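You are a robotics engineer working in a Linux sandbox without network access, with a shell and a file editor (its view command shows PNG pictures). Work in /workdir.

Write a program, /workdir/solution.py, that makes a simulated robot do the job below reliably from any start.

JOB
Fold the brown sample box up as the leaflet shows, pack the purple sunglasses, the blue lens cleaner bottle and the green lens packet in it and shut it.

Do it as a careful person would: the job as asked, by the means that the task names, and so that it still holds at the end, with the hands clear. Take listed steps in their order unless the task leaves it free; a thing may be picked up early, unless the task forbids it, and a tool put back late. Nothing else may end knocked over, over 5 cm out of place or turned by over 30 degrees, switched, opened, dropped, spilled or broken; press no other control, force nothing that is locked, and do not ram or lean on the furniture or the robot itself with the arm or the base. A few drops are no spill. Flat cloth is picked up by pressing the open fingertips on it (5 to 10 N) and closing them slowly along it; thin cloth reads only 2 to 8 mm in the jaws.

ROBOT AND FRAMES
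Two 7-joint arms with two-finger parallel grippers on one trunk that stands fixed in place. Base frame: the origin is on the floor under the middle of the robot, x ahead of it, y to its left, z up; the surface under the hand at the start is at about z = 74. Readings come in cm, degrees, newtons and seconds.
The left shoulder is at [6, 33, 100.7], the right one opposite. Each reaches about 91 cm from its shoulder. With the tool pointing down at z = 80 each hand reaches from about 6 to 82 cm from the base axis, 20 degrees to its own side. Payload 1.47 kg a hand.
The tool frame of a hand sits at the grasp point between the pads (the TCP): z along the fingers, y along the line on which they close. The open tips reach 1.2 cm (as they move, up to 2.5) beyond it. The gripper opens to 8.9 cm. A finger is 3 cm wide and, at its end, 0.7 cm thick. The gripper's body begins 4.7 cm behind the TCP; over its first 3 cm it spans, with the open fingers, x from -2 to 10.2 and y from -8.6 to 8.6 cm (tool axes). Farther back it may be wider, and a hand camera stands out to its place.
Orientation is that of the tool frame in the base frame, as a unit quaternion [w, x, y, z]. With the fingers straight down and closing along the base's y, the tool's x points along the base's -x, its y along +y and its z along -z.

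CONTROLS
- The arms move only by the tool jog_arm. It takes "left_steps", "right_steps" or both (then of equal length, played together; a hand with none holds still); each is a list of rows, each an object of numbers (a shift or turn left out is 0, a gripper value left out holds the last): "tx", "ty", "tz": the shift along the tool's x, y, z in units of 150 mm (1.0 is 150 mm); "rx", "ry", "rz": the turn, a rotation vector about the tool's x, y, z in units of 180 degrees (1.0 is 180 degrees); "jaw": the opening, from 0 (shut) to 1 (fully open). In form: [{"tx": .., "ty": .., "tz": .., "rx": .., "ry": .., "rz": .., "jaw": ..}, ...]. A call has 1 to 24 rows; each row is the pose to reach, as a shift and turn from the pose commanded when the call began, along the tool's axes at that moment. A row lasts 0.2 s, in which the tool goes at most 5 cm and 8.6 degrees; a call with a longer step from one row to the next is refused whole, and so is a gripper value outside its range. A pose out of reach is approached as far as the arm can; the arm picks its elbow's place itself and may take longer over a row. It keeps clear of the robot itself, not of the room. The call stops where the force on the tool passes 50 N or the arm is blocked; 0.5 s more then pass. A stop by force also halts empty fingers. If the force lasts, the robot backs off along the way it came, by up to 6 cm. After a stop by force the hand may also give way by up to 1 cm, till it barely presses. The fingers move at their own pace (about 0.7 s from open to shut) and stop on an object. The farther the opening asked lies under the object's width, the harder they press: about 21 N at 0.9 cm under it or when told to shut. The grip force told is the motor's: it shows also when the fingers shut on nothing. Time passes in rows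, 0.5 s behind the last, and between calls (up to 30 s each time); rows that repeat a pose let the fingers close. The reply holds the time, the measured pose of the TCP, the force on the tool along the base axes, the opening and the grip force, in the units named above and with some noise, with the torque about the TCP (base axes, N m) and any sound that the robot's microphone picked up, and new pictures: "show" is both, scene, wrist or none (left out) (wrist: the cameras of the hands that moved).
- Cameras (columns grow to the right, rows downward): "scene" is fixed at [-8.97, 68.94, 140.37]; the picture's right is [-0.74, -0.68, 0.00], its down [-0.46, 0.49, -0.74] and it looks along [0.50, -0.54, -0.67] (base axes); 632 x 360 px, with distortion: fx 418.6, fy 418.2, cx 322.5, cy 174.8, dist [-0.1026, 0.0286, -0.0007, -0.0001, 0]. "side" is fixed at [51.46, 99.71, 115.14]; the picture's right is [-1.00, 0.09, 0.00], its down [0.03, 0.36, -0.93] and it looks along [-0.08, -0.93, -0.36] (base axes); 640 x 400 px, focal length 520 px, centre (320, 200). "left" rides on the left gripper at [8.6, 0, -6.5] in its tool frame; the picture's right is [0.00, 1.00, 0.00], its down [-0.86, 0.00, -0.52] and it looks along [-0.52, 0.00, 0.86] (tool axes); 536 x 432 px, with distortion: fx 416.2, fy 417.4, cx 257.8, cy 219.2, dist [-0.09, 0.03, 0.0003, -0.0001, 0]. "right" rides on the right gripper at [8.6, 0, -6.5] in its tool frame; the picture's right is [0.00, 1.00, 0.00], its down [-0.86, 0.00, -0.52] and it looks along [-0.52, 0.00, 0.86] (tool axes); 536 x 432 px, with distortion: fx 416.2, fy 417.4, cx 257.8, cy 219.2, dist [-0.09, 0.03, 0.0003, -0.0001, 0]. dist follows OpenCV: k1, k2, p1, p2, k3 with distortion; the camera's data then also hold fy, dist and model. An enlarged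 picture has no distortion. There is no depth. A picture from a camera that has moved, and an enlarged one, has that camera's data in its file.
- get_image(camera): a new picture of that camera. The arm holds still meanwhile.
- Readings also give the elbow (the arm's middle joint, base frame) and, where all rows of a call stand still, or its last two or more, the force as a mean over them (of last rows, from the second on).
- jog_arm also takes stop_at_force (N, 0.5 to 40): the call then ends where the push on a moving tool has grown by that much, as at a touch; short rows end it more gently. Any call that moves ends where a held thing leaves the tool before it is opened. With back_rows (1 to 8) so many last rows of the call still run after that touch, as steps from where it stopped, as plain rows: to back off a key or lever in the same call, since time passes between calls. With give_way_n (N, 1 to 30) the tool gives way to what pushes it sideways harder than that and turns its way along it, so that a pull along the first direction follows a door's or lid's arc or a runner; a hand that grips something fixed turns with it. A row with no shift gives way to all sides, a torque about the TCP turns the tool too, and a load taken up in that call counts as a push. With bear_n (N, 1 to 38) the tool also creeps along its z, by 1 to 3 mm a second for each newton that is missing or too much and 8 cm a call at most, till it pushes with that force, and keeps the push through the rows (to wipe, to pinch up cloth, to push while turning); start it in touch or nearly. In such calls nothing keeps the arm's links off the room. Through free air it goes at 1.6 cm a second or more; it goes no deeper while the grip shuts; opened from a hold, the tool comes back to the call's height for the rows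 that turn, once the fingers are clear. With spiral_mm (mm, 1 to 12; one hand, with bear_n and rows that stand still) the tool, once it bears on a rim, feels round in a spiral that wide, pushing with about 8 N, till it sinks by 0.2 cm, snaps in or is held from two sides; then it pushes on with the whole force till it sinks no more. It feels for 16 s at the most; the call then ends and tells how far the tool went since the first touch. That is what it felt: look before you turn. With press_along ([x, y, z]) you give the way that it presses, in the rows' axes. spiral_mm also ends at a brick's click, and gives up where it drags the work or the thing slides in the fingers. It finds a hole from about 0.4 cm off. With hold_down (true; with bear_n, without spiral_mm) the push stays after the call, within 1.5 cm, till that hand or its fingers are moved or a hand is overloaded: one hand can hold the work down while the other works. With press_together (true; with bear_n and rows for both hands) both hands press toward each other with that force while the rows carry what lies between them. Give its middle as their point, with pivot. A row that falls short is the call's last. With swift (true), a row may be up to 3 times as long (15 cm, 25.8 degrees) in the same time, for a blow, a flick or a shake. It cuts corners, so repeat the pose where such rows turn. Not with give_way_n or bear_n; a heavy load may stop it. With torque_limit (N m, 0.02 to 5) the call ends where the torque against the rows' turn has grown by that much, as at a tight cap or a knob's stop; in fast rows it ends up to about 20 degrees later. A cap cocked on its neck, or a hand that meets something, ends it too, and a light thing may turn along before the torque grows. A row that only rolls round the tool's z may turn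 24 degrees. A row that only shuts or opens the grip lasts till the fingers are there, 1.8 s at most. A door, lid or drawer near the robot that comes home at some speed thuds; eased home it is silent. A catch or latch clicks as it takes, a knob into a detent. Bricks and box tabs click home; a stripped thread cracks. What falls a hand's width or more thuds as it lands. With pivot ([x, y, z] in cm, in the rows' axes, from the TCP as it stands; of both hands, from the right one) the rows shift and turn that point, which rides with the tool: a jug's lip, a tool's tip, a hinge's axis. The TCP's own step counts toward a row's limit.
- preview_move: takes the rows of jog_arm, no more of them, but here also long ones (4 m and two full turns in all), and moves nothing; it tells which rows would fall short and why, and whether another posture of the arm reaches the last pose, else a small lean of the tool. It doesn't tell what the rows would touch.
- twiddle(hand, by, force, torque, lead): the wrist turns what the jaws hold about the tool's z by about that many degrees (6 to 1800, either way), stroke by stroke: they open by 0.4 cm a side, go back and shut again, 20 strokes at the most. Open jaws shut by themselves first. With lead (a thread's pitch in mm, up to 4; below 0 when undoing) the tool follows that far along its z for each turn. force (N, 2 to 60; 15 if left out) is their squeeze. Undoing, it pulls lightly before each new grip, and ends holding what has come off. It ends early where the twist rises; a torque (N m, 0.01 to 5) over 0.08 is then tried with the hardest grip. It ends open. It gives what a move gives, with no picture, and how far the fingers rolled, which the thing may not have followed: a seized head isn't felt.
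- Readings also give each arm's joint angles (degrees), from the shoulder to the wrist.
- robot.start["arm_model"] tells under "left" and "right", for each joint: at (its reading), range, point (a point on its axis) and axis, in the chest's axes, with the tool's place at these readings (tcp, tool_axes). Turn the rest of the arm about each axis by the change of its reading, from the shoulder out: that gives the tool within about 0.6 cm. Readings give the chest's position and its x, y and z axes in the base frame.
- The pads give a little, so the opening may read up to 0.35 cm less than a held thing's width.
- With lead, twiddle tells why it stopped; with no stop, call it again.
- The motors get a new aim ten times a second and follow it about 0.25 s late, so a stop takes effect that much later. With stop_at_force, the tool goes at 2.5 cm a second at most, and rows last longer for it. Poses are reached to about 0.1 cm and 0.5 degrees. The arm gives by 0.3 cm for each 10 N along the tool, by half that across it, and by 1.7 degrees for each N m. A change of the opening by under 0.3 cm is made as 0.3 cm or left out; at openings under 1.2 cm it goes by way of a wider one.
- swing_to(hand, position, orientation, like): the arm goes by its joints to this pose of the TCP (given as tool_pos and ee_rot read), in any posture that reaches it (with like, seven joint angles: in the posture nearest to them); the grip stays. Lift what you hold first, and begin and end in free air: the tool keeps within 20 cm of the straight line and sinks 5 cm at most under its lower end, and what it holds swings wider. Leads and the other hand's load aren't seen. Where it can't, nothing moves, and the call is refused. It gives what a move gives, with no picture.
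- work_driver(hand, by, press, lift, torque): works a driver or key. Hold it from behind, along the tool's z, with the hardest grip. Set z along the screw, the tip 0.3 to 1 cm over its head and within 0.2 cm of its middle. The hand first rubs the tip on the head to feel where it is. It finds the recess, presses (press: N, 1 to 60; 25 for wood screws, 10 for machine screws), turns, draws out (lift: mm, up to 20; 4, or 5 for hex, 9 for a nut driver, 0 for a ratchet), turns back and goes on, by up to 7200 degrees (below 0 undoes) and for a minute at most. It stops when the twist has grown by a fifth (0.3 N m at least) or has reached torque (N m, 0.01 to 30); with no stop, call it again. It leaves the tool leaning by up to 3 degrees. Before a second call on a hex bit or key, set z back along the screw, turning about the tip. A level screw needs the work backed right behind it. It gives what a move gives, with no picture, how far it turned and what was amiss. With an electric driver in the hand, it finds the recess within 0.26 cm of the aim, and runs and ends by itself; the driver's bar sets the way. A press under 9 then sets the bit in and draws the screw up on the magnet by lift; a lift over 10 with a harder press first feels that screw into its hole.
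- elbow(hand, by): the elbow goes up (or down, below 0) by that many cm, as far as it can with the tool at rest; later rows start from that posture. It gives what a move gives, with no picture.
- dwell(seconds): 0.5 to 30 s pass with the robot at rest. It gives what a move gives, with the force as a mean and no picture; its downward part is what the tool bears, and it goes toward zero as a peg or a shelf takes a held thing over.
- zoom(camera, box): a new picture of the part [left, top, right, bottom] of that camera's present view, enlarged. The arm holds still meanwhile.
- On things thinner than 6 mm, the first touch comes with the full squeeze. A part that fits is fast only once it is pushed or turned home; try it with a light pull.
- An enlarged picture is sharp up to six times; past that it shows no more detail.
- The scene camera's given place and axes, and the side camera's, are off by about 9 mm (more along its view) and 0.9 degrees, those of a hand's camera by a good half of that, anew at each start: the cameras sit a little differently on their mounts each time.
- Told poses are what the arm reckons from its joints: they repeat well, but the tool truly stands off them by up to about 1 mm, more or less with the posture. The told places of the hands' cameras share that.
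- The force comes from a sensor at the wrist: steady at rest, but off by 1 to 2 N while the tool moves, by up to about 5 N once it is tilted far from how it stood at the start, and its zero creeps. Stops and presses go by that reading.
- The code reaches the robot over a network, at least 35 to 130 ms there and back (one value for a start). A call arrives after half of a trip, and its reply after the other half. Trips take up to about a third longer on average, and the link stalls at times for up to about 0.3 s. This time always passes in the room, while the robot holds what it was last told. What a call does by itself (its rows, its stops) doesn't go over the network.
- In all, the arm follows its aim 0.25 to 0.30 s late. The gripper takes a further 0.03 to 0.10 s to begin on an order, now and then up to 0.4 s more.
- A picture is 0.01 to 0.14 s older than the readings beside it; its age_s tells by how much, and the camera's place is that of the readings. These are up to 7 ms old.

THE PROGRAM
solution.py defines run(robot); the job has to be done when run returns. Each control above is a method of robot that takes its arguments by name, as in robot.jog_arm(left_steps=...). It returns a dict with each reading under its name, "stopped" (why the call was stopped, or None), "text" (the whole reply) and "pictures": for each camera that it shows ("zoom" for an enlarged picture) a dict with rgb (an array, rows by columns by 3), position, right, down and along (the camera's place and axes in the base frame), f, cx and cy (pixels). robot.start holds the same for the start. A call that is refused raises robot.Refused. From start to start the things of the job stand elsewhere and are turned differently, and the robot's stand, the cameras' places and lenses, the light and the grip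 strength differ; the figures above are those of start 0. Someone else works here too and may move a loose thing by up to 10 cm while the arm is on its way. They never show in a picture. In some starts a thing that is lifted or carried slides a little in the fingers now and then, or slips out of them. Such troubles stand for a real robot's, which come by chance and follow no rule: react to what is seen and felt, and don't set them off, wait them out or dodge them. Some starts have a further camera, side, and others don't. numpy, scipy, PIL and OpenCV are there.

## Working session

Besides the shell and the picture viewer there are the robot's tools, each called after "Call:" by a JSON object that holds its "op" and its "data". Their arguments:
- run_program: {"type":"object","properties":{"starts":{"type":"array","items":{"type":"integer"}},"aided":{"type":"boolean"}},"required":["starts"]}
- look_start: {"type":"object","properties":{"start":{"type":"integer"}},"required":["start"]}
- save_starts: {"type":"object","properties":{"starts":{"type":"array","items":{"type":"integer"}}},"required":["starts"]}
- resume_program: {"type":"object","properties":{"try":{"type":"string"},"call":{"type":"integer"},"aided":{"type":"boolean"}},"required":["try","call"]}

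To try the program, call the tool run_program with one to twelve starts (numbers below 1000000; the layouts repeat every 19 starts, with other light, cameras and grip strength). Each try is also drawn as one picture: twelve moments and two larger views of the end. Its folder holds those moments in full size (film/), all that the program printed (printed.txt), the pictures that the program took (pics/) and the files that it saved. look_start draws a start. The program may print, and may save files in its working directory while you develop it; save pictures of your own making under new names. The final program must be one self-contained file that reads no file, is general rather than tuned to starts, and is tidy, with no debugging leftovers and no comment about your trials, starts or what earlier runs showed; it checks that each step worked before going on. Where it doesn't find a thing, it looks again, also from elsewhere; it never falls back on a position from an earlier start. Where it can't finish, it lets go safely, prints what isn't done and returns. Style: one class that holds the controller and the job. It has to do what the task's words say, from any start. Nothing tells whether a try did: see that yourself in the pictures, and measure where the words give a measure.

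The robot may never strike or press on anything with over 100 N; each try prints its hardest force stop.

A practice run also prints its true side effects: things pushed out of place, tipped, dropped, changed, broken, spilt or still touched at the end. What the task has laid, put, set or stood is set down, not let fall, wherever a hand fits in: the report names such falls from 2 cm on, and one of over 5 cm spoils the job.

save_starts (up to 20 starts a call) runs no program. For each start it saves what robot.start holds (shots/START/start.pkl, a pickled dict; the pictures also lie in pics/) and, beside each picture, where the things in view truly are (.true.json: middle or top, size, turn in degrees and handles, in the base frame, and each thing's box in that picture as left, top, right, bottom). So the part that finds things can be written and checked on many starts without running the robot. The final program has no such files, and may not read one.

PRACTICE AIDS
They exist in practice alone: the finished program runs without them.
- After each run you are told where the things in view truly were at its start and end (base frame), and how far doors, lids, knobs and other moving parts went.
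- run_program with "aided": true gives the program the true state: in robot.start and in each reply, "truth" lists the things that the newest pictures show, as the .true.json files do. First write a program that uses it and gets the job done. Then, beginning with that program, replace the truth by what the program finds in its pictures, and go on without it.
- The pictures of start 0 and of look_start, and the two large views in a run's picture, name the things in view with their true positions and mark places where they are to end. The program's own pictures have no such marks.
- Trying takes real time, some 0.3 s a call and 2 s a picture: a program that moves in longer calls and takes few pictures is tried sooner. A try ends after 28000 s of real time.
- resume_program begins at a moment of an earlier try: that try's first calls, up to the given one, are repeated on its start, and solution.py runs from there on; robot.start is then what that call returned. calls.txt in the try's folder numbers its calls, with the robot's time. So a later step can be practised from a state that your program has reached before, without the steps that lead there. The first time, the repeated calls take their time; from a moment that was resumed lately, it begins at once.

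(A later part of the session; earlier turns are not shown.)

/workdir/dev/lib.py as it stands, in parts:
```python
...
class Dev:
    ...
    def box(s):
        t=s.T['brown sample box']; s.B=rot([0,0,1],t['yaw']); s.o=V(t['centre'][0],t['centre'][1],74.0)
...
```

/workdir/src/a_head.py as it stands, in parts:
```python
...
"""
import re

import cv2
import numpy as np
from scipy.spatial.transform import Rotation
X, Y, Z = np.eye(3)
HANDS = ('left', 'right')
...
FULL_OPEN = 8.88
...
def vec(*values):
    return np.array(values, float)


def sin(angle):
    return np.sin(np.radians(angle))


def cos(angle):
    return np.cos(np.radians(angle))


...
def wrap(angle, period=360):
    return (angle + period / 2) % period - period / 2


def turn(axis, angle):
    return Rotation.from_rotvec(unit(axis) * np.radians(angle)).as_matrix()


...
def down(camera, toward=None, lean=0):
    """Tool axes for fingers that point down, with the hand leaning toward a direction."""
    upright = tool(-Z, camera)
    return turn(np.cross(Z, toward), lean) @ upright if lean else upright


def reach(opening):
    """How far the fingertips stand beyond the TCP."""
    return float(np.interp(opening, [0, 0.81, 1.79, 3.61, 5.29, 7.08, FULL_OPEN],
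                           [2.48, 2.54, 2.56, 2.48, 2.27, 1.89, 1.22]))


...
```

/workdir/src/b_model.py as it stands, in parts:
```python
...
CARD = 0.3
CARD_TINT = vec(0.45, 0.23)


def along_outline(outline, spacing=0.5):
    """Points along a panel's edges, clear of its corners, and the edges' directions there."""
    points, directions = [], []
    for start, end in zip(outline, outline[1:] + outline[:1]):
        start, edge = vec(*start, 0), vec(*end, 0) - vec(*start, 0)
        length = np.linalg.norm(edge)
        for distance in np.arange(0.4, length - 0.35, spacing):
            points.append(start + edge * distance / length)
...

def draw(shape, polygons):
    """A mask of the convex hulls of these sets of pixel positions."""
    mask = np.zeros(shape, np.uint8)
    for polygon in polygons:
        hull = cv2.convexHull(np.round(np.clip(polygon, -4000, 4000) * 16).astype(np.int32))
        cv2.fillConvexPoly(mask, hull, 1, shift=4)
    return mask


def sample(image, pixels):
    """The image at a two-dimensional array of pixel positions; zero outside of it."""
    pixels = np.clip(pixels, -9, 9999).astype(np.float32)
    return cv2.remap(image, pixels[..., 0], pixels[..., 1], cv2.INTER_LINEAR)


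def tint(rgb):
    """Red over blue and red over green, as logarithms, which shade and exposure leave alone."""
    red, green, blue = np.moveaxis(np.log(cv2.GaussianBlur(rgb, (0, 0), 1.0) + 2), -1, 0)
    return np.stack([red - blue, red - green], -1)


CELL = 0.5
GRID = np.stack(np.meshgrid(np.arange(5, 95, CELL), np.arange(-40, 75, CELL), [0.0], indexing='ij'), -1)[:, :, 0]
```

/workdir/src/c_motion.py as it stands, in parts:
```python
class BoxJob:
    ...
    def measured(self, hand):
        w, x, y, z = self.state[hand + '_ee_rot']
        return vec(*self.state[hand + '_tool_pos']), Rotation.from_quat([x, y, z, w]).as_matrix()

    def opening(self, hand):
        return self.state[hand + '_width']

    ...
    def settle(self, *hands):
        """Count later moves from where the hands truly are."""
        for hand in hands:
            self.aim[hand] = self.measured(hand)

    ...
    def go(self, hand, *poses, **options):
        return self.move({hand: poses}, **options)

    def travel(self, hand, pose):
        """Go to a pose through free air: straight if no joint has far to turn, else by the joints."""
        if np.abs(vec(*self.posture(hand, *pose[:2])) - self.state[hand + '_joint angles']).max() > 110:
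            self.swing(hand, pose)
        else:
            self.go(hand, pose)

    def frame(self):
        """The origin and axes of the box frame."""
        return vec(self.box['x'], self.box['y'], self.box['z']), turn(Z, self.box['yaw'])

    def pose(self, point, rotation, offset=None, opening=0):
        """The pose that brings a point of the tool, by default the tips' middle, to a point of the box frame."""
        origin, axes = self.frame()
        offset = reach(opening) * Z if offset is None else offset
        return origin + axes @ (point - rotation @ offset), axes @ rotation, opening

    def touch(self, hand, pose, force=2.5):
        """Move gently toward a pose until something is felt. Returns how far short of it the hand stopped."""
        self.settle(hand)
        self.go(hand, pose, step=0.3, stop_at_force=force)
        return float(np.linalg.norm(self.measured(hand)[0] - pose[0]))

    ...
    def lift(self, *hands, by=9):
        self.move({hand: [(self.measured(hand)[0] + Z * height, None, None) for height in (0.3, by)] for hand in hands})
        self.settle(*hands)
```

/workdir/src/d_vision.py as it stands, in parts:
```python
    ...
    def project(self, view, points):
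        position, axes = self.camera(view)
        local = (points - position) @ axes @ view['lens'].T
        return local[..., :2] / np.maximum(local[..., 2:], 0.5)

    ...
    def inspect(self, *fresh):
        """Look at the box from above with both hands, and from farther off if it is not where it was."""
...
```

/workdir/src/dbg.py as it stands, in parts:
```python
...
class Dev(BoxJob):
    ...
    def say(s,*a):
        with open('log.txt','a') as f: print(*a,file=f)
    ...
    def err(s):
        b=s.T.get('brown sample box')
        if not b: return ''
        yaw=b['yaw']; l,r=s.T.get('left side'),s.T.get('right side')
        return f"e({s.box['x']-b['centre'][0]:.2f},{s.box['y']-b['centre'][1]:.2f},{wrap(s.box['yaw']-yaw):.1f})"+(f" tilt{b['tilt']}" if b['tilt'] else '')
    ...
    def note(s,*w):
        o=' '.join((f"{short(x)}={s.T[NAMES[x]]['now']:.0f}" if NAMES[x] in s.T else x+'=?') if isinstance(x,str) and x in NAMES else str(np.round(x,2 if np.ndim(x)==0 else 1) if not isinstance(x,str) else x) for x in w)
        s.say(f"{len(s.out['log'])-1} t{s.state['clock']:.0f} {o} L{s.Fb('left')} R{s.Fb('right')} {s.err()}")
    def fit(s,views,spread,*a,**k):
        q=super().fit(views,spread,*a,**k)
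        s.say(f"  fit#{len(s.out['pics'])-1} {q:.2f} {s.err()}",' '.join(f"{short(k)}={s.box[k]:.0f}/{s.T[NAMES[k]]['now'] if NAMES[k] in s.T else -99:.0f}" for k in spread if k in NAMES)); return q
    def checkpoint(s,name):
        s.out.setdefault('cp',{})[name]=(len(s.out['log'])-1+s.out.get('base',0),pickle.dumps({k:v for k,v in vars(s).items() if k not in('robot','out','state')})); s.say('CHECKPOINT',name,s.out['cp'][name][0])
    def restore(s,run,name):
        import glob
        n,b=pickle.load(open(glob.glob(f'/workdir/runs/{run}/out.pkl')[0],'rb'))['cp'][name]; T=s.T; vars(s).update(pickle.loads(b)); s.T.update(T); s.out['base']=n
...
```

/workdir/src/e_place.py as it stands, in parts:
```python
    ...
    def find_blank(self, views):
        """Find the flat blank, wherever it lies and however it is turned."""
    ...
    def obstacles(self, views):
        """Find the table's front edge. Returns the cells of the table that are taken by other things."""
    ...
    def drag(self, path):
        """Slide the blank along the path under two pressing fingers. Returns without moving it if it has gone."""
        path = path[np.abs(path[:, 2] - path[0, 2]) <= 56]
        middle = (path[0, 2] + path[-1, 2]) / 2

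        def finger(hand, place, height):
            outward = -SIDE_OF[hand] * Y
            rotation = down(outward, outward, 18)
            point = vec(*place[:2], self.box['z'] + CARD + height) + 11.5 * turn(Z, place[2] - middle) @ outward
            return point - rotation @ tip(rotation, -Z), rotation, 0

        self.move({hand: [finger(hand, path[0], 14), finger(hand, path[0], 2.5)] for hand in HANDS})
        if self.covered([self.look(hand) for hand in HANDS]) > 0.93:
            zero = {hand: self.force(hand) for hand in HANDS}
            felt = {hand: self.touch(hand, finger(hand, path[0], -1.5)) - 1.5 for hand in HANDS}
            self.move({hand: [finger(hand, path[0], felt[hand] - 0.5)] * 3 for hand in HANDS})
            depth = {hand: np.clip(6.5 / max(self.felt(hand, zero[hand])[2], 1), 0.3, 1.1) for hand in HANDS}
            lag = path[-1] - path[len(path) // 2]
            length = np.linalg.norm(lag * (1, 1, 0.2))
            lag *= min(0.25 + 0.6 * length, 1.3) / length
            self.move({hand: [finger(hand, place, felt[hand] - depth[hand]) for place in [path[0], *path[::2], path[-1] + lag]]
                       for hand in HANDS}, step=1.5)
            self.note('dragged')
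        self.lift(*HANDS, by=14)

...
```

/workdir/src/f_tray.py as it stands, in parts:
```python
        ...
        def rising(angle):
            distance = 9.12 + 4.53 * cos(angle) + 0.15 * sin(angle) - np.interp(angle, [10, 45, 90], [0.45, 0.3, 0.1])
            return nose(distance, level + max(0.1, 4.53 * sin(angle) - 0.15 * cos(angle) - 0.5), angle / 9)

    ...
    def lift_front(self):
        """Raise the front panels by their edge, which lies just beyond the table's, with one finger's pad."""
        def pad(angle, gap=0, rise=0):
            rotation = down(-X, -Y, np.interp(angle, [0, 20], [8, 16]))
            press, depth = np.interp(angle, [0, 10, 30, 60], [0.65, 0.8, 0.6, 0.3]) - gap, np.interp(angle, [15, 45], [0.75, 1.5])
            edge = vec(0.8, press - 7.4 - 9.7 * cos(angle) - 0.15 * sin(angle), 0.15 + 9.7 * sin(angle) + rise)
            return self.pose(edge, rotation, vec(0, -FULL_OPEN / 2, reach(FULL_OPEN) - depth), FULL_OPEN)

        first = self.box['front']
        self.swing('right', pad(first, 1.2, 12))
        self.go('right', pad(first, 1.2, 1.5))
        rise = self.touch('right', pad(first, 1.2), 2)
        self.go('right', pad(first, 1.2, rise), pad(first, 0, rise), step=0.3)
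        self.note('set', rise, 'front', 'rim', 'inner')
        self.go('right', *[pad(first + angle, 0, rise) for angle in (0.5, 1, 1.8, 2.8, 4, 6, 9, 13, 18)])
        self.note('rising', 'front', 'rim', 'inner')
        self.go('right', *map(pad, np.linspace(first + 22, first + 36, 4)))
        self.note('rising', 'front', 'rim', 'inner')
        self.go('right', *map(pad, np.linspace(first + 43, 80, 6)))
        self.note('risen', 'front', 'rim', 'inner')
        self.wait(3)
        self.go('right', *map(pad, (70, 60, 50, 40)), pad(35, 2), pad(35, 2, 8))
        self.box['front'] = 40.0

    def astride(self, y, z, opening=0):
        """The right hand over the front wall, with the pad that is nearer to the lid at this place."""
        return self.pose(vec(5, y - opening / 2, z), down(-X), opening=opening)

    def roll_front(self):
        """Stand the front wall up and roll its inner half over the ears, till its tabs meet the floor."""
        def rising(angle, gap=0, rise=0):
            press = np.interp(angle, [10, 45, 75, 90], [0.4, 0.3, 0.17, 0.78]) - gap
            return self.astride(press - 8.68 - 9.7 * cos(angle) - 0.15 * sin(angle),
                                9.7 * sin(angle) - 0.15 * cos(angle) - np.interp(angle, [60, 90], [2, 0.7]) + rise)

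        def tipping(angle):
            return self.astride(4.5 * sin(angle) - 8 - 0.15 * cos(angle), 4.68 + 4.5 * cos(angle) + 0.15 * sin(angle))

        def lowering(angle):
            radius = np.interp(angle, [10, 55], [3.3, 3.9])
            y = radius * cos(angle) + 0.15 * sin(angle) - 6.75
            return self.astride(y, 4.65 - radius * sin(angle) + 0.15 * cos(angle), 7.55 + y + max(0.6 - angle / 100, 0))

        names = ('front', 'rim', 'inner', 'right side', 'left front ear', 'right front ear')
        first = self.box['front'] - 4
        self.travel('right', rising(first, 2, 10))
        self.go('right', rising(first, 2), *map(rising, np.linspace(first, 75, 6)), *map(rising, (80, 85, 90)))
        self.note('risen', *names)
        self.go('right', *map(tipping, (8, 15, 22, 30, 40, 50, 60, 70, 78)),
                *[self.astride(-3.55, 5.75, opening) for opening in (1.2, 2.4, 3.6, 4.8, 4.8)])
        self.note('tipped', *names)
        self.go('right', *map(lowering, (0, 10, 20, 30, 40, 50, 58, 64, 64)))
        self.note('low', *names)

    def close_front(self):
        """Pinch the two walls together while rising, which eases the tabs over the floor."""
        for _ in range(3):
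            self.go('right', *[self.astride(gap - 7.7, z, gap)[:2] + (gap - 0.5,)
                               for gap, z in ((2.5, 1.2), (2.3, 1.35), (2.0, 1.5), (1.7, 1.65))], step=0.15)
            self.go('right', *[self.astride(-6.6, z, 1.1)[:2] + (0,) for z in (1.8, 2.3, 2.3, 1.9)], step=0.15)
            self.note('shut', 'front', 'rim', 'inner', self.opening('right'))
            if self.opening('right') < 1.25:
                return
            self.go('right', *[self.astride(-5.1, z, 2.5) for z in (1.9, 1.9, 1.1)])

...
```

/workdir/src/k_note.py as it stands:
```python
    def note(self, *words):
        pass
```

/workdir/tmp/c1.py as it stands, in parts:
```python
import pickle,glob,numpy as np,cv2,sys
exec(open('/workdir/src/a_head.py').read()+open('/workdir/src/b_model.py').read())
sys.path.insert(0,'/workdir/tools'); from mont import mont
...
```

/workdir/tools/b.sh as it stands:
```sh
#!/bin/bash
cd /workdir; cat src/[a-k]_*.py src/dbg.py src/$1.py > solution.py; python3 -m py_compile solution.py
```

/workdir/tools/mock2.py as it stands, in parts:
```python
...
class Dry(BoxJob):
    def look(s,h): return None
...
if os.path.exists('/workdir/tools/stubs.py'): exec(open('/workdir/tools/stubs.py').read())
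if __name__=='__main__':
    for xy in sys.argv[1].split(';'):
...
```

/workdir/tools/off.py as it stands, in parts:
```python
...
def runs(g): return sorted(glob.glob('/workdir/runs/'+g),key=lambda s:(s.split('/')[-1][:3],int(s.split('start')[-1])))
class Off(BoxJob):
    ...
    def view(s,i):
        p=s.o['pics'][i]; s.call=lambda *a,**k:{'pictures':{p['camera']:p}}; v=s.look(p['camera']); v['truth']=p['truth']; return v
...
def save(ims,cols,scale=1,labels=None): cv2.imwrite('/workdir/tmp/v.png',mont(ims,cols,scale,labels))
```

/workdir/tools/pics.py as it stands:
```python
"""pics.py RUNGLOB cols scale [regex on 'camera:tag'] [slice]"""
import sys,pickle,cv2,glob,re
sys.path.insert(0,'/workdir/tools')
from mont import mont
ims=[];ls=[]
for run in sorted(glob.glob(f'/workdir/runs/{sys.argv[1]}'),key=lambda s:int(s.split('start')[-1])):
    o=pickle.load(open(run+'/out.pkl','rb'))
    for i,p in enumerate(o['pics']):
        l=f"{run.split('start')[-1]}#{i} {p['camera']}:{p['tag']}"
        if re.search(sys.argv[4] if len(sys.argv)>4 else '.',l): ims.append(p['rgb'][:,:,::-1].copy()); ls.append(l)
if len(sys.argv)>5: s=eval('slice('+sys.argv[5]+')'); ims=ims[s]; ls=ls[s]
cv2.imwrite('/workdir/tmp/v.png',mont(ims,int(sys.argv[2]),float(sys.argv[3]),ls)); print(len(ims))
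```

```bash
cd /workdir
python3 - <<'E'
p='src/e_place.py'; s=open(p).read()
s=s.replace("""        path = path[np.abs(path[:, 2] - path[0, 2]) <= 56]
""","""        path = path[(np.abs(path[:, 2] - path[0, 2]) <= 56) & (np.abs(np.diff(path, axis=0, prepend=0)).max(1) > 1e-6)]
""")
open(p,'w').write(s)
p='src/f_tray.py'; s=open(p).read()
s=s.replace("""        def pad(angle, gap=0, rise=0):
            rotation = down(-X, -Y, np.interp(angle, [0, 20], [8, 16]))
""","""        def pad(angle, gap=0, rise=0):
            rotation = down(-X, -Y, 8 if gap else np.interp(angle, [0, 20], [8, 16]))
""")
s=s.replace("self.go('right', *map(pad, (70, 60, 50, 40)), pad(35, 2), pad(35, 2, 8))","self.go('right', *map(pad, (70, 60, 50)), pad(42, 2), pad(42, 2, 8))")
old=s[s.index("        def rising(angle, gap=0, rise=0):\n            press = np.interp(angle, [10, 45, 75, 90]"):s.index("    def close_front")]
new='''        def rising(angle, gap=0, rise=0):
            press = np.interp(angle, [10, 45, 75, 90], [0.4, 0.3, 0.17, 0.15]) - gap
            return self.astride(press - 8.68 - 9.7 * cos(angle) - 0.15 * sin(angle),
                                9.7 * sin(angle) - 0.15 * cos(angle) - np.interp(angle, [60, 90], [2.2, 1.7]) + rise, 4.2)

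        def tipping(angle):
            radius, thickness = 3.3 + angle / 120, 0.15 + max(0.68 * cos(angle) - 0.9 * sin(angle), 0)
            return self.astride(radius * sin(angle) - thickness * cos(angle) - 8,
                                radius * cos(angle) + thickness * sin(angle) + 4.68, 4.2)

        def lowering(angle):
            radius = np.interp(angle, [0, 55], [2.75, 3.9])
            y = radius * cos(angle) + 0.15 * sin(angle) - 6.75
            return self.astride(y, 4.65 - radius * sin(angle) + 0.15 * cos(angle), min(7.55 + y + max(0.6 - angle / 100, 0), 4.2))

        names = ('front', 'rim', 'inner', 'right side', 'left front ear', 'right front ear')
        first = self.box['front'] - 4
        self.travel('right', rising(first, 2, 10))
        self.go('right', rising(first, 2), *map(rising, np.linspace(first, 75, 6)), *map(rising, (80, 85, 90)))
        self.note('risen', *names)
        self.go('right', *map(tipping, (8, 15, 22, 30, 40, 50, 60, 70, 80)))
        self.note('tipped', *names)
        self.go('right', *map(lowering, (0, 10, 20, 30, 40, 50, 58, 64, 64)))
        self.note('low', *names)

'''
s=s.replace(old,new)
open(p,'w').write(s)
E
python3 tools/mock2.py '36,15;36,23.5' 'd.box.update(front=40)' roll_front; python3 tools/pics.py '038*' 6 0.5 '.' 0,0 2>/dev/null; python3 - <<'E'
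import pickle,glob
o=pickle.load(open('/workdir/runs/038_start0/out.pkl','rb'))
for i,p in enumerate(o['pics']): print(i,p['camera'],p['tag'],[round(v,1) for v in p['position']])
print({k:v for k,v in o['pics'][-1]['truth'].items() if 'box' not in k and 'ear' not in k and 'wall' not in k and 'side' not in k and 'lid' not in k})
E
```

```text
== 36,15 6 calls 13 s
== 36,23.5 6 calls 13 s
   travel:329<roll_front:848 ped ('right', (1.2, 'cam', 'ped'))
   roll_front:849 ped ('right', (1.2, 'cam', 'ped'))
0 left  [np.float64(45.0), np.float64(60.7), np.float64(122.4)]
1 right  [np.float64(45.1), np.float64(-33.7), np.float64(122.4)]
2 scene  [np.float64(-9.0), np.float64(68.9), np.float64(140.4)]
{'purple sunglasses': {'name': 'purple sunglasses', 'centre': [34.0, -14.5, 76.3], 'size': [14.4, 4.1, 2.1], 'yaw': 34.0, 'tilt': 1, 'foot_top_z': [75.2, 77.4], 'clock': None}, 'blue lens cleaner bottle': {'name': 'blue lens cleaner bottle', 'centre': [34.9, -24.1, 75.6], 'size': [3.2, 9.4, 2.2], 'yaw': 38.0, 'tilt': 0, 'foot_top_z': [74.5, 76.7], 'clock': None}, 'green lens packet': {'name': 'green lens packet', 'centre': [42.0, -19.4, 75.4], 'size': [4.8, 6.2, 1.8], 'yaw': 29.0, 'tilt': 0, 'foot_top_z': [74.5, 76.3], 'clock': None}, 'purple sunglasses inner arm': {'name': 'purple sunglasses inner arm', 'centre': [33.2, -13.9, 75.2], 'handles': [[36.1, -11.9, 75.0]], 'moves': 'turns', 'axis': [-0.56, 0.83, 0.0], 'pivot': [27.6, -17.0, 75.5], 'now': -0.0, 'shut_open': [0.0, 86.0], 'clock': None}, 'purple sunglasses outer arm': {'name': 'purple sunglasses outer arm', 'centre': [33.7, -13.6, 74.8], 'handles': [[30.8, -15.5, 74.6]], 'moves': 'turns', 'axis': [0.56, -0.83, 0.0], 'pivot': [38.7, -9.5, 75.3], 'now': 0.6, 'shut_open': [0.0, 86.0], 'clock': None}, 'goods tray': {'name': 'goods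 tray', 'centre': [36.7, -18.7, 74.5], 'size': [20.0, 20.0, 1.1], 'yaw': 34.0, 'tilt': 0, 'foot_top_z': [74.0, 75.1], 'clock': None}}
```

```bash
cd /workdir && python3 - <<'E'
p='src/f_tray.py'; s=open(p).read()
s=s.replace("""            return self.astride(press - 8.68 - 9.7 * cos(angle) - 0.15 * sin(angle),
                                9.7 * sin(angle) - 0.15 * cos(angle) - np.interp(angle, [60, 90], [2.2, 1.7]) + rise, 4.2)
""","""            height = 9.7 * sin(angle) - 0.15 * cos(angle) - np.interp(angle, [60, 90], [2.2, 1.7]) + rise
            return self.astride(press - 8.68 - 9.7 * cos(angle) - 0.15 * sin(angle), height, np.interp(angle, [45, 75], [0, 4.2]))
""")
open(p,'w').write(s)
E
python3 tools/mock2.py '36,15;36,23.5' 'd.box.update(front=40)' roll_front
python3 - <<'E'
exec(open('/workdir/tools/off.py').read())
ims=[];ls=[]
for r in runs('038*'):
    d=Off(r); p=d.o['pics'][1]; v=d.view(1)
    T=p['truth']; c=vec(*T['goods tray']['centre'])
    u=d.project(v,c[None])[0].round().astype(int)
    im=cv2.copyMakeBorder(np.clip(v['rgb'],0,255).astype(np.uint8)[:,:,::-1],150,150,150,150,cv2.BORDER_CONSTANT)[u[1]+150-125:u[1]+150+125,u[0]+150-125:u[0]+150+125]
    ims.append(im.copy()); ls.append(str(d.n))
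save(ims,4,1.5,ls)
E
```

```text
== 36,15 6 calls 13 s
== 36,23.5 6 calls 13 s
```

View /workdir/tmp/v.png

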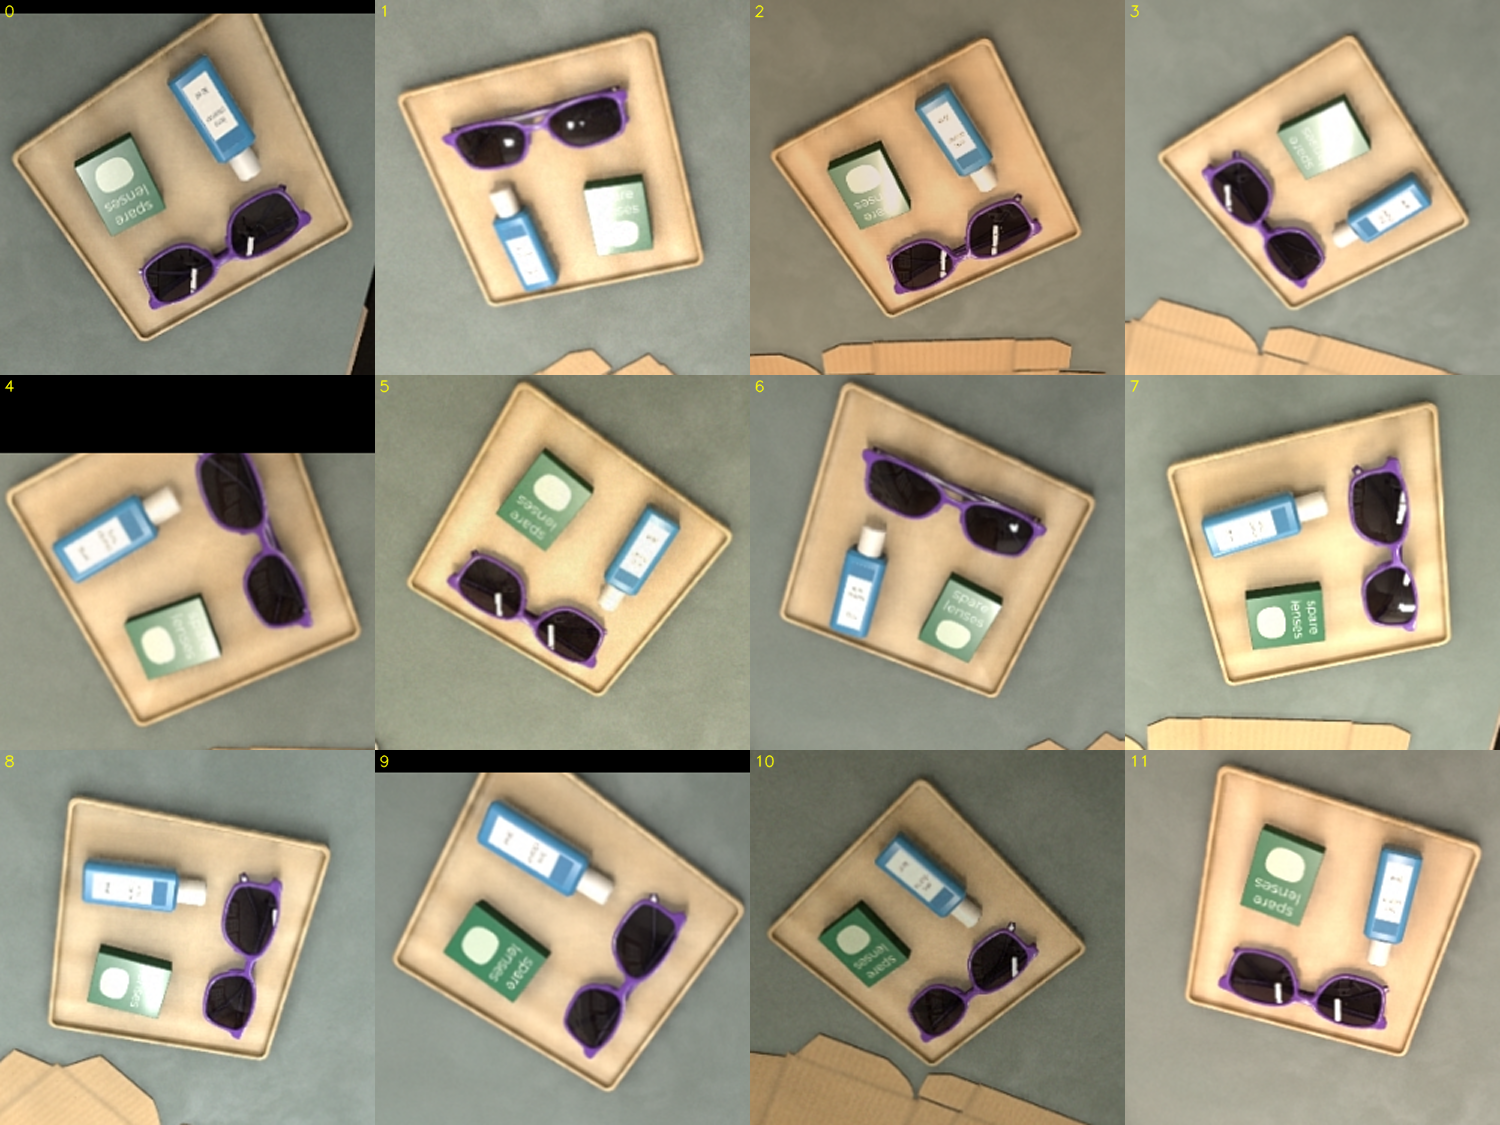

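```bash
cd /workdir && python3 - <<'E'
exec(open('/workdir/tools/off.py').read())
import matplotlib; matplotlib.use('Agg')
E
python3 - <<'E'
exec(open('/workdir/tools/off.py').read())
plot=np.full((700,900,3),255,np.uint8)
col={'purple sunglasses':(200,0,160),'blue lens cleaner bottle':(255,120,0),'green lens packet':(0,160,0),'goods tray':(0,140,255)}
for r in runs('038*'):
    d=Off(r); d.view(0); v=d.view(1); T=v['truth']
    print(d.n,T['purple sunglasses']['size'],T['purple sunglasses']['foot_top_z'],T['blue lens cleaner bottle']['size'],T['green lens packet']['size'],d.table_tint['right'])
    for k in ('goods tray',*list(col)[:3]):
        t=T[k]; s=vec(*t['size'])
        P=(np.random.rand(1,500,3)-0.5)*(s[0],s[1],0)@turn(Z,t['yaw']).T+t['centre']+Z*s[2]*0.3
        px=d.project(v,P); ti=sample(v['tints'],px)[0]; lit=sample(v['lit'],px)[0]>0.5
        for a,b in ti[lit]: cv2.circle(plot,(int(500+a*300),int(350-b*300)),1,col[k],-1)
for g in np.arange(-1.5,1.6,0.5):
    cv2.line(plot,(int(500+g*300),0),(int(500+g*300),700),(180,180,180)); cv2.line(plot,(0,int(350-g*300)),(900,int(350-g*300)),(180,180,180)); cv2.putText(plot,str(g),(int(500+g*300),690),0,0.5,(0,0,0)); cv2.putText(plot,str(g),(0,int(350-g*300)),0,0.5,(0,0,0))
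cv2.imwrite('/workdir/tmp/v.png',plot)
E
```

```text
0 [14.4, 4.1, 2.1] [75.2, 77.4] [3.2, 9.4, 2.2] [4.8, 6.2, 1.8] [ 0.03 -0.05]
1 [14.4, 4.1, 2.1] [75.2, 77.4] [3.2, 9.4, 2.2] [4.8, 6.2, 1.8] [ 0.07 -0.02]
2 [14.4, 4.1, 2.1] [75.2, 77.4] [3.2, 9.4, 2.2] [4.8, 6.2, 1.8] [0.24 0.06]
3 [14.4, 4.1, 2.1] [75.2, 77.4] [3.2, 9.4, 2.2] [4.8, 6.2, 1.8] [ 0.09 -0.02]
4 [14.4, 4.1, 2.1] [75.2, 77.4] [3.2, 9.4, 2.2] [4.8, 6.2, 1.8] [ 0.09 -0.02]
5 [14.4, 4.1, 2.1] [75.2, 77.4] [3.2, 9.4, 2.2] [4.8, 6.2, 1.8] [ 0.14 -0.02]
6 [14.4, 4.1, 2.1] [75.2, 77.4] [3.2, 9.4, 2.2] [4.8, 6.2, 1.8] [ 0.06 -0.03]
7 [14.4, 4.1, 2.1] [75.2, 77.4] [3.2, 9.4, 2.2] [4.8, 6.2, 1.8] [ 0.08 -0.03]
8 [14.4, 4.1, 2.1] [75.2, 77.4] [3.2, 9.4, 2.2] [4.8, 6.2, 1.8] [-0.02 -0.07]
9 [14.4, 4.1, 2.1] [75.2, 77.4] [3.2, 9.4, 2.2] [4.8, 6.2, 1.8] [ 0.01 -0.05]
10 [14.4, 4.1, 2.1] [75.2, 77.4] [3.2, 9.4, 2.2] [4.8, 6.2, 1.8] [ 0.11 -0.03]
11 [14.4, 4.1, 2.1] [75.2, 77.4] [3.2, 9.4, 2.2] [4.8, 6.2, 1.8] [0.12 0.02]Traceback (most recent call last):
  File "<stdin>", line 2, in <module>
ModuleNotFoundError: No module named 'matplotlib'
```

View /workdir/tmp/v.png

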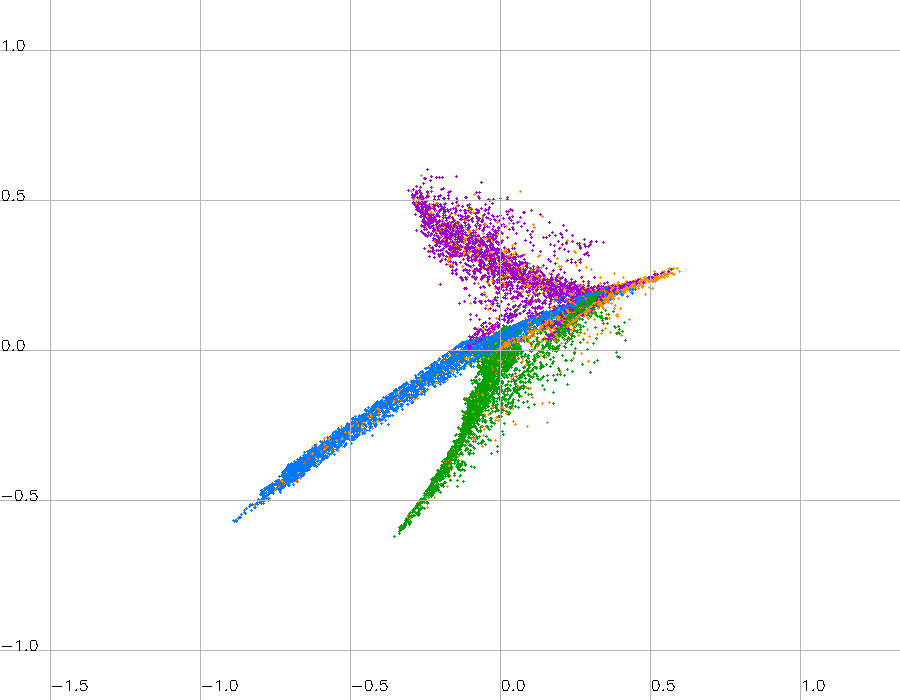

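```bash
cd /workdir && python3 - <<'E'
p='src/a_head.py'; s=open(p).read()
s=s.replace("import re\n\n","import re\nfrom collections import namedtuple\n\n")
open(p,'w').write(s)
p='src/b_model.py'; s=open(p).read()
s=s.replace("""CARD_TINT = vec(0.45, 0.23)
""","""CARD_TINT = vec(0.45, 0.23)

# hues, strength: its tint. parts: (from, to, width) along its length. heights: between which its outline holds.
# place, along: where its middle goes in the box and which way its length runs. grip: how far along it is held.
Good = namedtuple('Good', 'hues strength parts heights place along grip')
GOODS = {
    'sunglasses': Good((65, 140), 0.25, [(-7.1, 7.1, 4.1)], (2.2, 2.4), vec(0, 4.15, 0), X, 0),
    'bottle': Good((190, 222), 0.25, [(-4.7, 2.4, 3.2), (2.4, 4.7, 1.9)], (0.6, 1.7), vec(-2.7, -3.05, 0), X, 0),
    'packet': Good((232, 290), 0.09, [(-3.1, 3.1, 4.8)], (0.1, 1.8), vec(4.75, -1.6, 0), Y, 1.5)}
""")
open(p,'w').write(s)
E
cat > src/h_pack.py <<'E'
    # ---------------------------------------------------------------- packing

    def find(self, view, good):
        """Where a view shows one of the goods: its middle on the table's plane and the way its length runs."""
        first, second = np.moveaxis(view['tints'], -1, 0)
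        hue = np.degrees(np.arctan2(second, first)) % 360
        own = view['lit'] * ((hue > good.hues[0]) & (hue < good.hues[1]) & (np.hypot(first, second) > good.strength))
        evidence = 0.6 + 0.4 * own - 1.3 * np.maximum(view['card'], view['table'])
        floor = Z * (self.box['z'] + 0.4)
        density = sample(cv2.blur(own, (5, 5)), self.project(view, GRID + floor + Z * good.heights[1]))
        density *= (np.abs(GRID[..., 0] - self.table_edge - 23) < 24) & (GRID[..., 1] < 50)
        _, most, _, (column, row) = cv2.minMaxLoc(cv2.GaussianBlur(density, (0, 0), 3 / CELL))
        if most < 0.03:
            return None
        offsets = np.arange(-130, 131) / 10
        patch = GRID[row, column] + np.stack(np.meshgrid(offsets, offsets, [0.0], indexing='ij'), -1)[:, :, 0]
        plan = np.min([sample(evidence, self.project(view, patch + floor + Z * height)) for height in good.heights], 0)
        plan = cv2.GaussianBlur(plan, (0, 0), 2)

        def match(yaw):
            shape = draw((161, 161), [part @ turn(Z, yaw).T[:, 1::-1] * 10 + 80 for part in footprint(good)])
            _, score, _, (j, i) = cv2.minMaxLoc(cv2.matchTemplate(plan, np.float32(shape / shape.sum()), cv2.TM_CCORR))
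            return score, yaw, i + 80, j + 80

        yaw = max(map(match, range(0, 360, 10)))[1]
        score, yaw, i, j = max(map(match, range(yaw - 7, yaw + 8)))
        self.score = score, most
        return (patch[i, j] + Z * self.box['z'], turn(Z, yaw) @ X) if score > 0.2 else None

E
python3 - <<'E'
p='/workdir/src/b_model.py'; s=open(p).read()
s=s.replace('''def draw(shape''','''def footprint(good):
    """The corners of the rectangles that one of the goods covers, its length along X."""
    return [np.array([(x, y * width / 2, 0) for x in (start, end) for y in (-1, 1)]) for start, end, width in good.parts]


def draw(shape''')
open(p,'w').write(s)
E
cat > tools/goods.py <<'E'
exec(open('/workdir/tools/off.py').read())
TN={'sunglasses':'purple sunglasses','bottle':'blue lens cleaner bottle','packet':'green lens packet'}
def check(d,v,im=None):
    o=''
    for k,g in GOODS.items():
        d.score=(0,0); f=d.find(v,g); t=v['truth'][TN[k]]
        if f is None: o+=f' | {k[0]} none {d.score[0]:.2f} {d.score[1]:.2f}'; continue
        e=(f[0]-t['centre'])@np.array([f[1],np.cross(Z,f[1])]).T; a=np.degrees(np.arctan2(f[1][1],f[1][0]))-t['yaw']-(0 if k=='sunglasses' else 90)
        o+=f' | {k[0]} {e[0]:5.2f} {e[1]:5.2f} {wrap(a,360 if k=="bottle" else 180):4.0f} s{d.score[0]:.2f} {d.score[1]:.2f}'
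        if im is not None:
            for part in footprint(g):
                P=part[[0,1,3,2]]@np.array([f[1],np.cross(Z,f[1]),Z])+f[0]+Z*(0.4+g.heights[1])
                cv2.polylines(im,[np.round(d.project(v,P)*16).astype(np.int32)],True,(0,0,255),1,cv2.LINE_AA,4)
    return o
if __name__=='__main__':
  for r in runs('038*'):
    d=Off(r); V=[d.view(0),d.view(1)]; d.find_blank(V); d.obstacles(V); t=time.time(); print(d.n,check(d,V[1]),round(time.time()-t,1))
E
python3 tools/goods.py
```

```text
0  | s -0.16  0.48    1 s0.44 0.14 | b -0.12 -0.16   -2 s0.62 0.17 | p  0.13  0.04   -2 s0.45 0.16 0.4
1  | s  0.58  0.56    1 s0.40 0.14 | b -0.07 -0.19    2 s0.52 0.19 | p  0.13 -0.43   -0 s0.51 0.09 0.3
2  | s -0.22  0.02    1 s0.53 0.15 | b  0.17 -0.11    0 s0.59 0.19 | p -0.18  0.09    3 s0.49 0.13 0.4
3  | s -0.24  0.38   -1 s0.52 0.16 | b  0.43  0.43    0 s0.50 0.18 | p -0.45 -0.44   -0 s0.42 0.03 0.4
4  | s  0.42 -0.29   -2 s0.38 0.13 | b  0.00 -0.45   -2 s0.57 0.17 | p -0.01 -0.32    1 s0.46 0.11 0.4
5  | s -0.16 -0.12   -2 s0.50 0.16 | b  0.20  0.24   -1 s0.58 0.18 | p -0.01 -0.14   -1 s0.70 0.28 0.4
6  | s  0.05  0.13   -1 s0.36 0.13 | b -0.70  0.17    0 s0.55 0.18 | p -0.49  0.09    2 s0.58 0.18 0.4
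7  | s  0.00 -0.41    0 s0.47 0.14 | b  0.51 -0.04   -2 s0.48 0.17 | p  0.46 -0.28    0 s0.74 0.31 0.4
8  | s  0.26  0.25    0 s0.45 0.15 | b -0.30 -0.04   -1 s0.53 0.17 | p  0.41  0.01    1 s0.43 0.11 0.4
9  | s  0.54 -0.23   -0 s0.41 0.14 | b  0.15  0.33    0 s0.53 0.18 | p -0.24 -0.34    0 s0.73 0.32 0.4
10  | s -0.57  0.41    1 s0.46 0.13 | b -0.33 -1.07   -2 s0.55 0.18 | p  0.16  1.11   -2 s0.71 0.31 0.4
11  | s  0.45 -0.80   -0 s0.52 0.16 | b -0.58  0.27   -1 s0.59 0.17 | p  0.76 -0.04    2 s0.75 0.30 0.4
```

```bash
cd /workdir && python3 - <<'E'
p='src/h_pack.py'; s=open(p).read()
s=s.replace("most < 0.03","most < 0.012")
s+='''    def locate(self, name, guess=None):
        """Find one of the goods and end hovering over it. Its length is given the way that suits the wrist."""
        origin, axes = self.frame()
        lookouts = [(vec(self.table_edge + ahead, y, self.box['z'] + 38), down(-Y), FULL_OPEN)
                    for ahead, y in ((20, -22), (28, -14), (18, -2), (22, -26))]
        for lookout in [None] + lookouts:
            if lookout:
                self.travel('right', lookout)
                guess = self.find(self.look('right'), GOODS[name])
            for _ in range(3):
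                if guess is None:
                    break
                middle, along = guess
                along = along * np.sign(along @ vec(1, -1.1, 0))
                self.travel('right', (middle + 3 * along + 18.5 * Z, down(along), FULL_OPEN))
                guess = self.find(self.look('right'), GOODS[name])
                self.seen(name, guess)
                if guess and np.linalg.norm(guess[0] - middle) < 1.5 and abs(guess[1] @ along) > cos(10):
                    return guess[0], guess[1] * np.sign(guess[1] @ along)
        raise RuntimeError(f'the {name} could not be found')

    def seat(self, good):
        """Where one of the goods belongs: its middle and the way its length runs."""
        origin, axes = self.frame()
        return origin + axes @ good.place, axes @ good.along

    def misplacement(self, good, middle, along):
        """How far the ends of one of the goods are from where they belong."""
        place, way = self.seat(good)
        along = along * np.sign(along @ way)
        return max(np.linalg.norm(middle - place + end * (along - way)) for end in (good.parts[0][0], good.parts[-1][1]))

    def over(self, good, place, height, opening=None):
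        """The right hand's pose for holding one of the goods at a place, with the fingertips this high."""
        middle, along = place
        return middle + good.grip * along + Z * (height + reach(opening or good.parts[0][2])), down(along), opening

    def take(self, good, place):
        """Grip one of the goods low down. Returns the fingertips' height, or None if it is not held."""
        width = good.parts[0][2]
        if not self.go('right', *[self.over(good, place, height, width + 1.1) for height in (14, 5.5)]):
            level = self.touch('right', self.over(good, place, -0.6, width + 1.1)) - 0.6
            if level < 1.1:
                self.go('right', self.over(good, place, level + 0.3))
                self.go('right', (None, None, 0))
                self.note('gripped', level, self.opening('right'), self.state['right_grasp_force'])
                if 1 < self.opening('right') < width + 0.5:
                    return level + 0.3
        self.note('not taken')
        return None

    def set_down(self, good, place, level):
        """Lower what is held until it rests. Returns whether that was at about the expected level."""
        short = self.touch('right', self.over(good, place, level - 1))
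        self.note('set down', short - 1, self.opening('right'))
        return short < 2.3

    def carry(self, good, place, level):
        """Carry what is held over the side wall, round the lid, and set it down; back again if it does not fit."""
        seat, way = self.seat(good), self.frame()[1] @ Y
        beside = place[0] + way * ((seat[0] - place[0]) @ way), seat[1]
        route = [self.over(good, stop, 7.5) for stop in (place, beside, seat)]
        held = self.opening('right')
        if self.go('right', self.over(good, place, level + 0.5), *route, step=3, carrying=True):
            return
        self.note('carried', self.opening('right'))
        if self.opening('right') > held / 2 and not self.set_down(good, seat, level - 0.2):
            if not self.go('right', *route[::-1], step=3, carrying=True):
                self.set_down(good, place, level)

    def watch_box(self):
        """With the left hand out of the way, make sure that the box stands where it is thought to."""
        for _ in range(2):
            self.travel('left', self.pose(vec(-25, 2, 26), down(-X), opening=FULL_OPEN))
            before = dict(self.box)
            if self.fit([self.look('left')], dict(x=0.3, y=0.3, yaw=0.6), (8, 4)) > 0.7:
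                return
            self.box = before
            self.inspect()
        self.travel('left', self.pose(vec(-25, 2, 26), down(-X), opening=FULL_OPEN))

    def pack(self, name, packed=False):
        """Bring one of the goods to its place in the box. Returns whether it had to be moved."""
        good = GOODS[name]
        for attempt in range(7):
            self.watch_box()
            place = self.locate(name, self.seat(good) if packed or attempt else None)
            self.note('misplaced', self.misplacement(good, *place))
            if self.misplacement(good, *place) < 0.6 + 0.07 * attempt:
                return attempt > 0
            level = self.take(good, place)
            if level is not None:
                self.carry(good, place, level)
            self.go('right', (None, None, good.parts[0][2] + 0.9))
            self.lift('right', by=self.box['z'] + 19 - self.measured('right')[0][2])
        raise RuntimeError(f'the {name} could not be put into the box')

    def pack_goods(self):
        for name in GOODS:
            self.pack(name)
        for _ in range(3):
            if not any([self.pack(name, packed=True) for name in GOODS]):
                return
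        raise RuntimeError('the goods do not lie side by side in the box')

'''
s=s.replace("        origin, axes = self.frame()\n        lookouts","        lookouts")
open(p,'w').write(s)
p='src/k_note.py'; s=open(p).read()
s+="    def seen(self, *what):\n        pass\n\n"
open(p,'w').write(s)
p='src/dbg.py'; s=open(p).read()
s=s.replace("    def checkpoint(s,name):","""    def seen(s,k,f):
        t=s.T.get(TN[k])
        if f is None or not t: return s.say('  seen',k,None if f is None else 'no truth')
        e=(f[0]-t['centre'])@np.array([f[1],np.cross(Z,f[1])]).T; a=np.degrees(np.arctan2(f[1][1],f[1][0]))-t['yaw']-(0 if k=='sunglasses' else 90)
        o,A=s.frame(); b=s.T['brown sample box']; tb=(vec(*t['centre'])-b['centre'])@turn(Z,b['yaw'])
        s.say(f"  seen#{len(s.out['pics'])-1} {k} err({e[0]:.2f},{e[1]:.2f},{wrap(a,180):.0f}) score {s.score[0]:.2f} {s.score[1]:.2f} true in box {tb.round(1)} yaw {wrap(t['yaw']-b['yaw'],180):.0f} tilt {t['tilt']}")
    def checkpoint(s,name):""")
s=s.replace("NAMES={","TN={'sunglasses':'purple sunglasses','bottle':'blue lens cleaner bottle','packet':'green lens packet'}\nNAMES={")
open(p,'w').write(s)
E
cat > src/t4.py <<'E'
def main(d):
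    d.restore('044_start2','fold_lid'); d.settle(*HANDS); d.tag='pack'
    d.pack_goods(); d.checkpoint('pack')
    for x,lean,side in ((1,33,0),(3,33,0),(3,33,10),(3,28,15)):
        for y,z in ((-9.5,13),(-7.55,4.7),(-10.5,5.8)):
            p,R,_=d.pose(vec(x,y,z),turn(Y,side)@down(-Y,-Y,lean),vec(-0.3,0,reach(4)),4)
            p0,R0=d.aim['right']
            v=R0.T@(p-p0)/15; r=Rotation.from_matrix(R0.T@R).as_rotvec()/np.pi
            o=d.robot.preview_move(right_steps=[dict(zip(('tx','ty','tz','rx','ry','rz'),[*v.tolist(),*r.tolist()]))])
            d.say(x,lean,side,y,z,o['text'][:300].replace('\n',' '))
E
tools/b.sh t4
```

```text
(no output)
```

Call:
{"op": "resume_program", "data": {"try": "044_start2", "call": 243, "aided": true}}

```text
start 2: the program ran to its end; ended at 1054 s after 318 calls; force stops 0; side effects: sample shades was dropped, not set down; purple sunglasses was let fall 8 cm into its place; picture: runs/045_start2/film.png
truly, at the start (base frame, cm): brown sample box middle [40.7, 22.7, 74.1], turned -87.0 degrees; purple sunglasses middle [40.6, -3.6, 76.3], turned 30.0 degrees; brown sample box inside top [40.8, 22.7, 74.3], turned -87.0 degrees; blue lens cleaner bottle middle [40.7, -13.1, 75.6], turned 33.0 degrees; green lens packet middle [48.2, -9.0, 75.4], turned 24.0 degrees; goods tray middle [42.9, -7.9, 74.5], turned 29.0 degrees; purple sunglasses inner arm middle [39.8, -2.9, 75.2], turned to -0.0 degrees (shut 0.0, open 86.0); purple sunglasses outer arm middle [40.3, -2.6, 74.8], turned to 0.6 degrees (shut 0.0, open 86.0); brown sample box right side middle [41.2, 11.3, 74.1], turned to 0.0 degrees (shut 90.0, open 0.0); brown sample box back wall middle [50.3, 23.1, 74.1], turned to -0.0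 degrees (shut 90.0, open 0.0); brown sample box right back ear middle [50.8, 11.7, 74.1], turned to 0.0 degrees (shut 90.0, open 0.0); brown sample box front wall middle [31.0, 22.2, 74.1], turned to -0.0 degrees (shut 90.0, open 0.0); brown sample box right front ear middle [31.2, 10.8, 74.1], turned to -0.0 degrees (shut 90.0, open 0.0); brown sample box wall top middle [28.4, 22.1, 74.1], turned to -0.0 degrees (shut 90.0, open 0.0); brown sample box left side middle [40.2, 34.1, 74.1], turned to 0.0 degrees (shut 90.0, open 0.0); brown sample box inner wall middle [25.9, 22.0, 74.1], turned to 0.0 degrees (shut 90.0, open 0.0)
truly, at the end (base frame, cm): brown sample box middle [39.3, 20.9, 74.1], turned -91.0 degrees; purple sunglasses middle [43.3, 20.6, 76.1], turned -91.0 degrees; brown sample box inside top [39.5, 20.9, 74.3], turned -91.0 degrees; blue lens cleaner bottle middle [37.0, 23.2, 76.2], turned 0.0 degrees; green lens packet middle [37.5, 16.2, 75.2], turned 89.0 degrees; brown sample box wall top middle [32.2, 21.1, 78.7], turned to 90.4 degrees (shut 90.0, open 0.0); brown sample box inner wall middle [32.6, 21.1, 76.4], turned to 88.7 degrees (shut 90.0, open 0.0); brown sample box front wall middle [31.9, 21.1, 76.4], turned to 89.4 degrees (shut 90.0, open 0.0); brown sample box right front ear middle [32.1, 14.8, 76.4], turned to 89.6 degrees (shut 90.0, open 0.0); brown sample box left front ear middle [32.4, 27.4, 76.4], turned to 89.6 degrees (shut 90.0, open 0.0); brown sample box right side middle [39.1, 11.8, 76.4], turned to 90.0 degrees (shut 90.0, open 0.0); brown sample box left side middle [39.6, 30.1, 76.4], turned to 90.1 degrees (shut 90.0, open 0.0); purple sunglasses inner arm middle [44.3, 20.9, 75.0], turned to -0.0 degrees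 (shut 0.0, open 86.0); purple sunglasses outer arm middle [44.3, 20.2, 74.6], turned to 0.7 degrees (shut 0.0, open 86.0); brown sample box left back ear middle [46.4, 27.3, 76.4], turned to 92.9 degrees (shut 90.0, open 0.0); brown sample box right back ear middle [46.2, 14.1, 76.4], turned to 90.2 degrees (shut 90.0, open 0.0)
truly, parts that move: purple sunglasses inner arm turns from 0 (shut) to 86 (open) degrees: -0 at the start, -0 to -0 on the way, -0 at the end; purple sunglasses outer arm turns from 0 (shut) to 86 (open) degrees: 0.6 at the start, 0.6 to 1.5 on the way, 0.7 at the end; brown sample box right side turns from 90 (shut) to 0 (open) degrees: 0 at the start, 0 to 152.4 on the way, 90 at the end; brown sample box back wall turns from 90 (shut) to 0 (open) degrees: -0 at the start, -1.4 to 86.8 on the way, 38.8 at the end; brown sample box right back ear turns from 90 (shut) to 0 (open) degrees: 0 at the start, -51.1 to 159.5 on the way, 90.2 at the end; brown sample box front wall turns from 90 (shut) to 0 (open) degrees: -0 at the start, -0 to 90.6 on the way, 89.4 at the end; brown sample box right front ear turns from 90 (shut) to 0 (open) degrees: -0 at the start, -51.1 to 145.4 on the way, 89.6 at the end; brown sample box wall top turns from 90 (shut) to 0 (open) degrees: -0 at the start, -0 to 98.2 on the way, 90.4 at the end
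RuntimeError('the bottle could not be put into the box')
```

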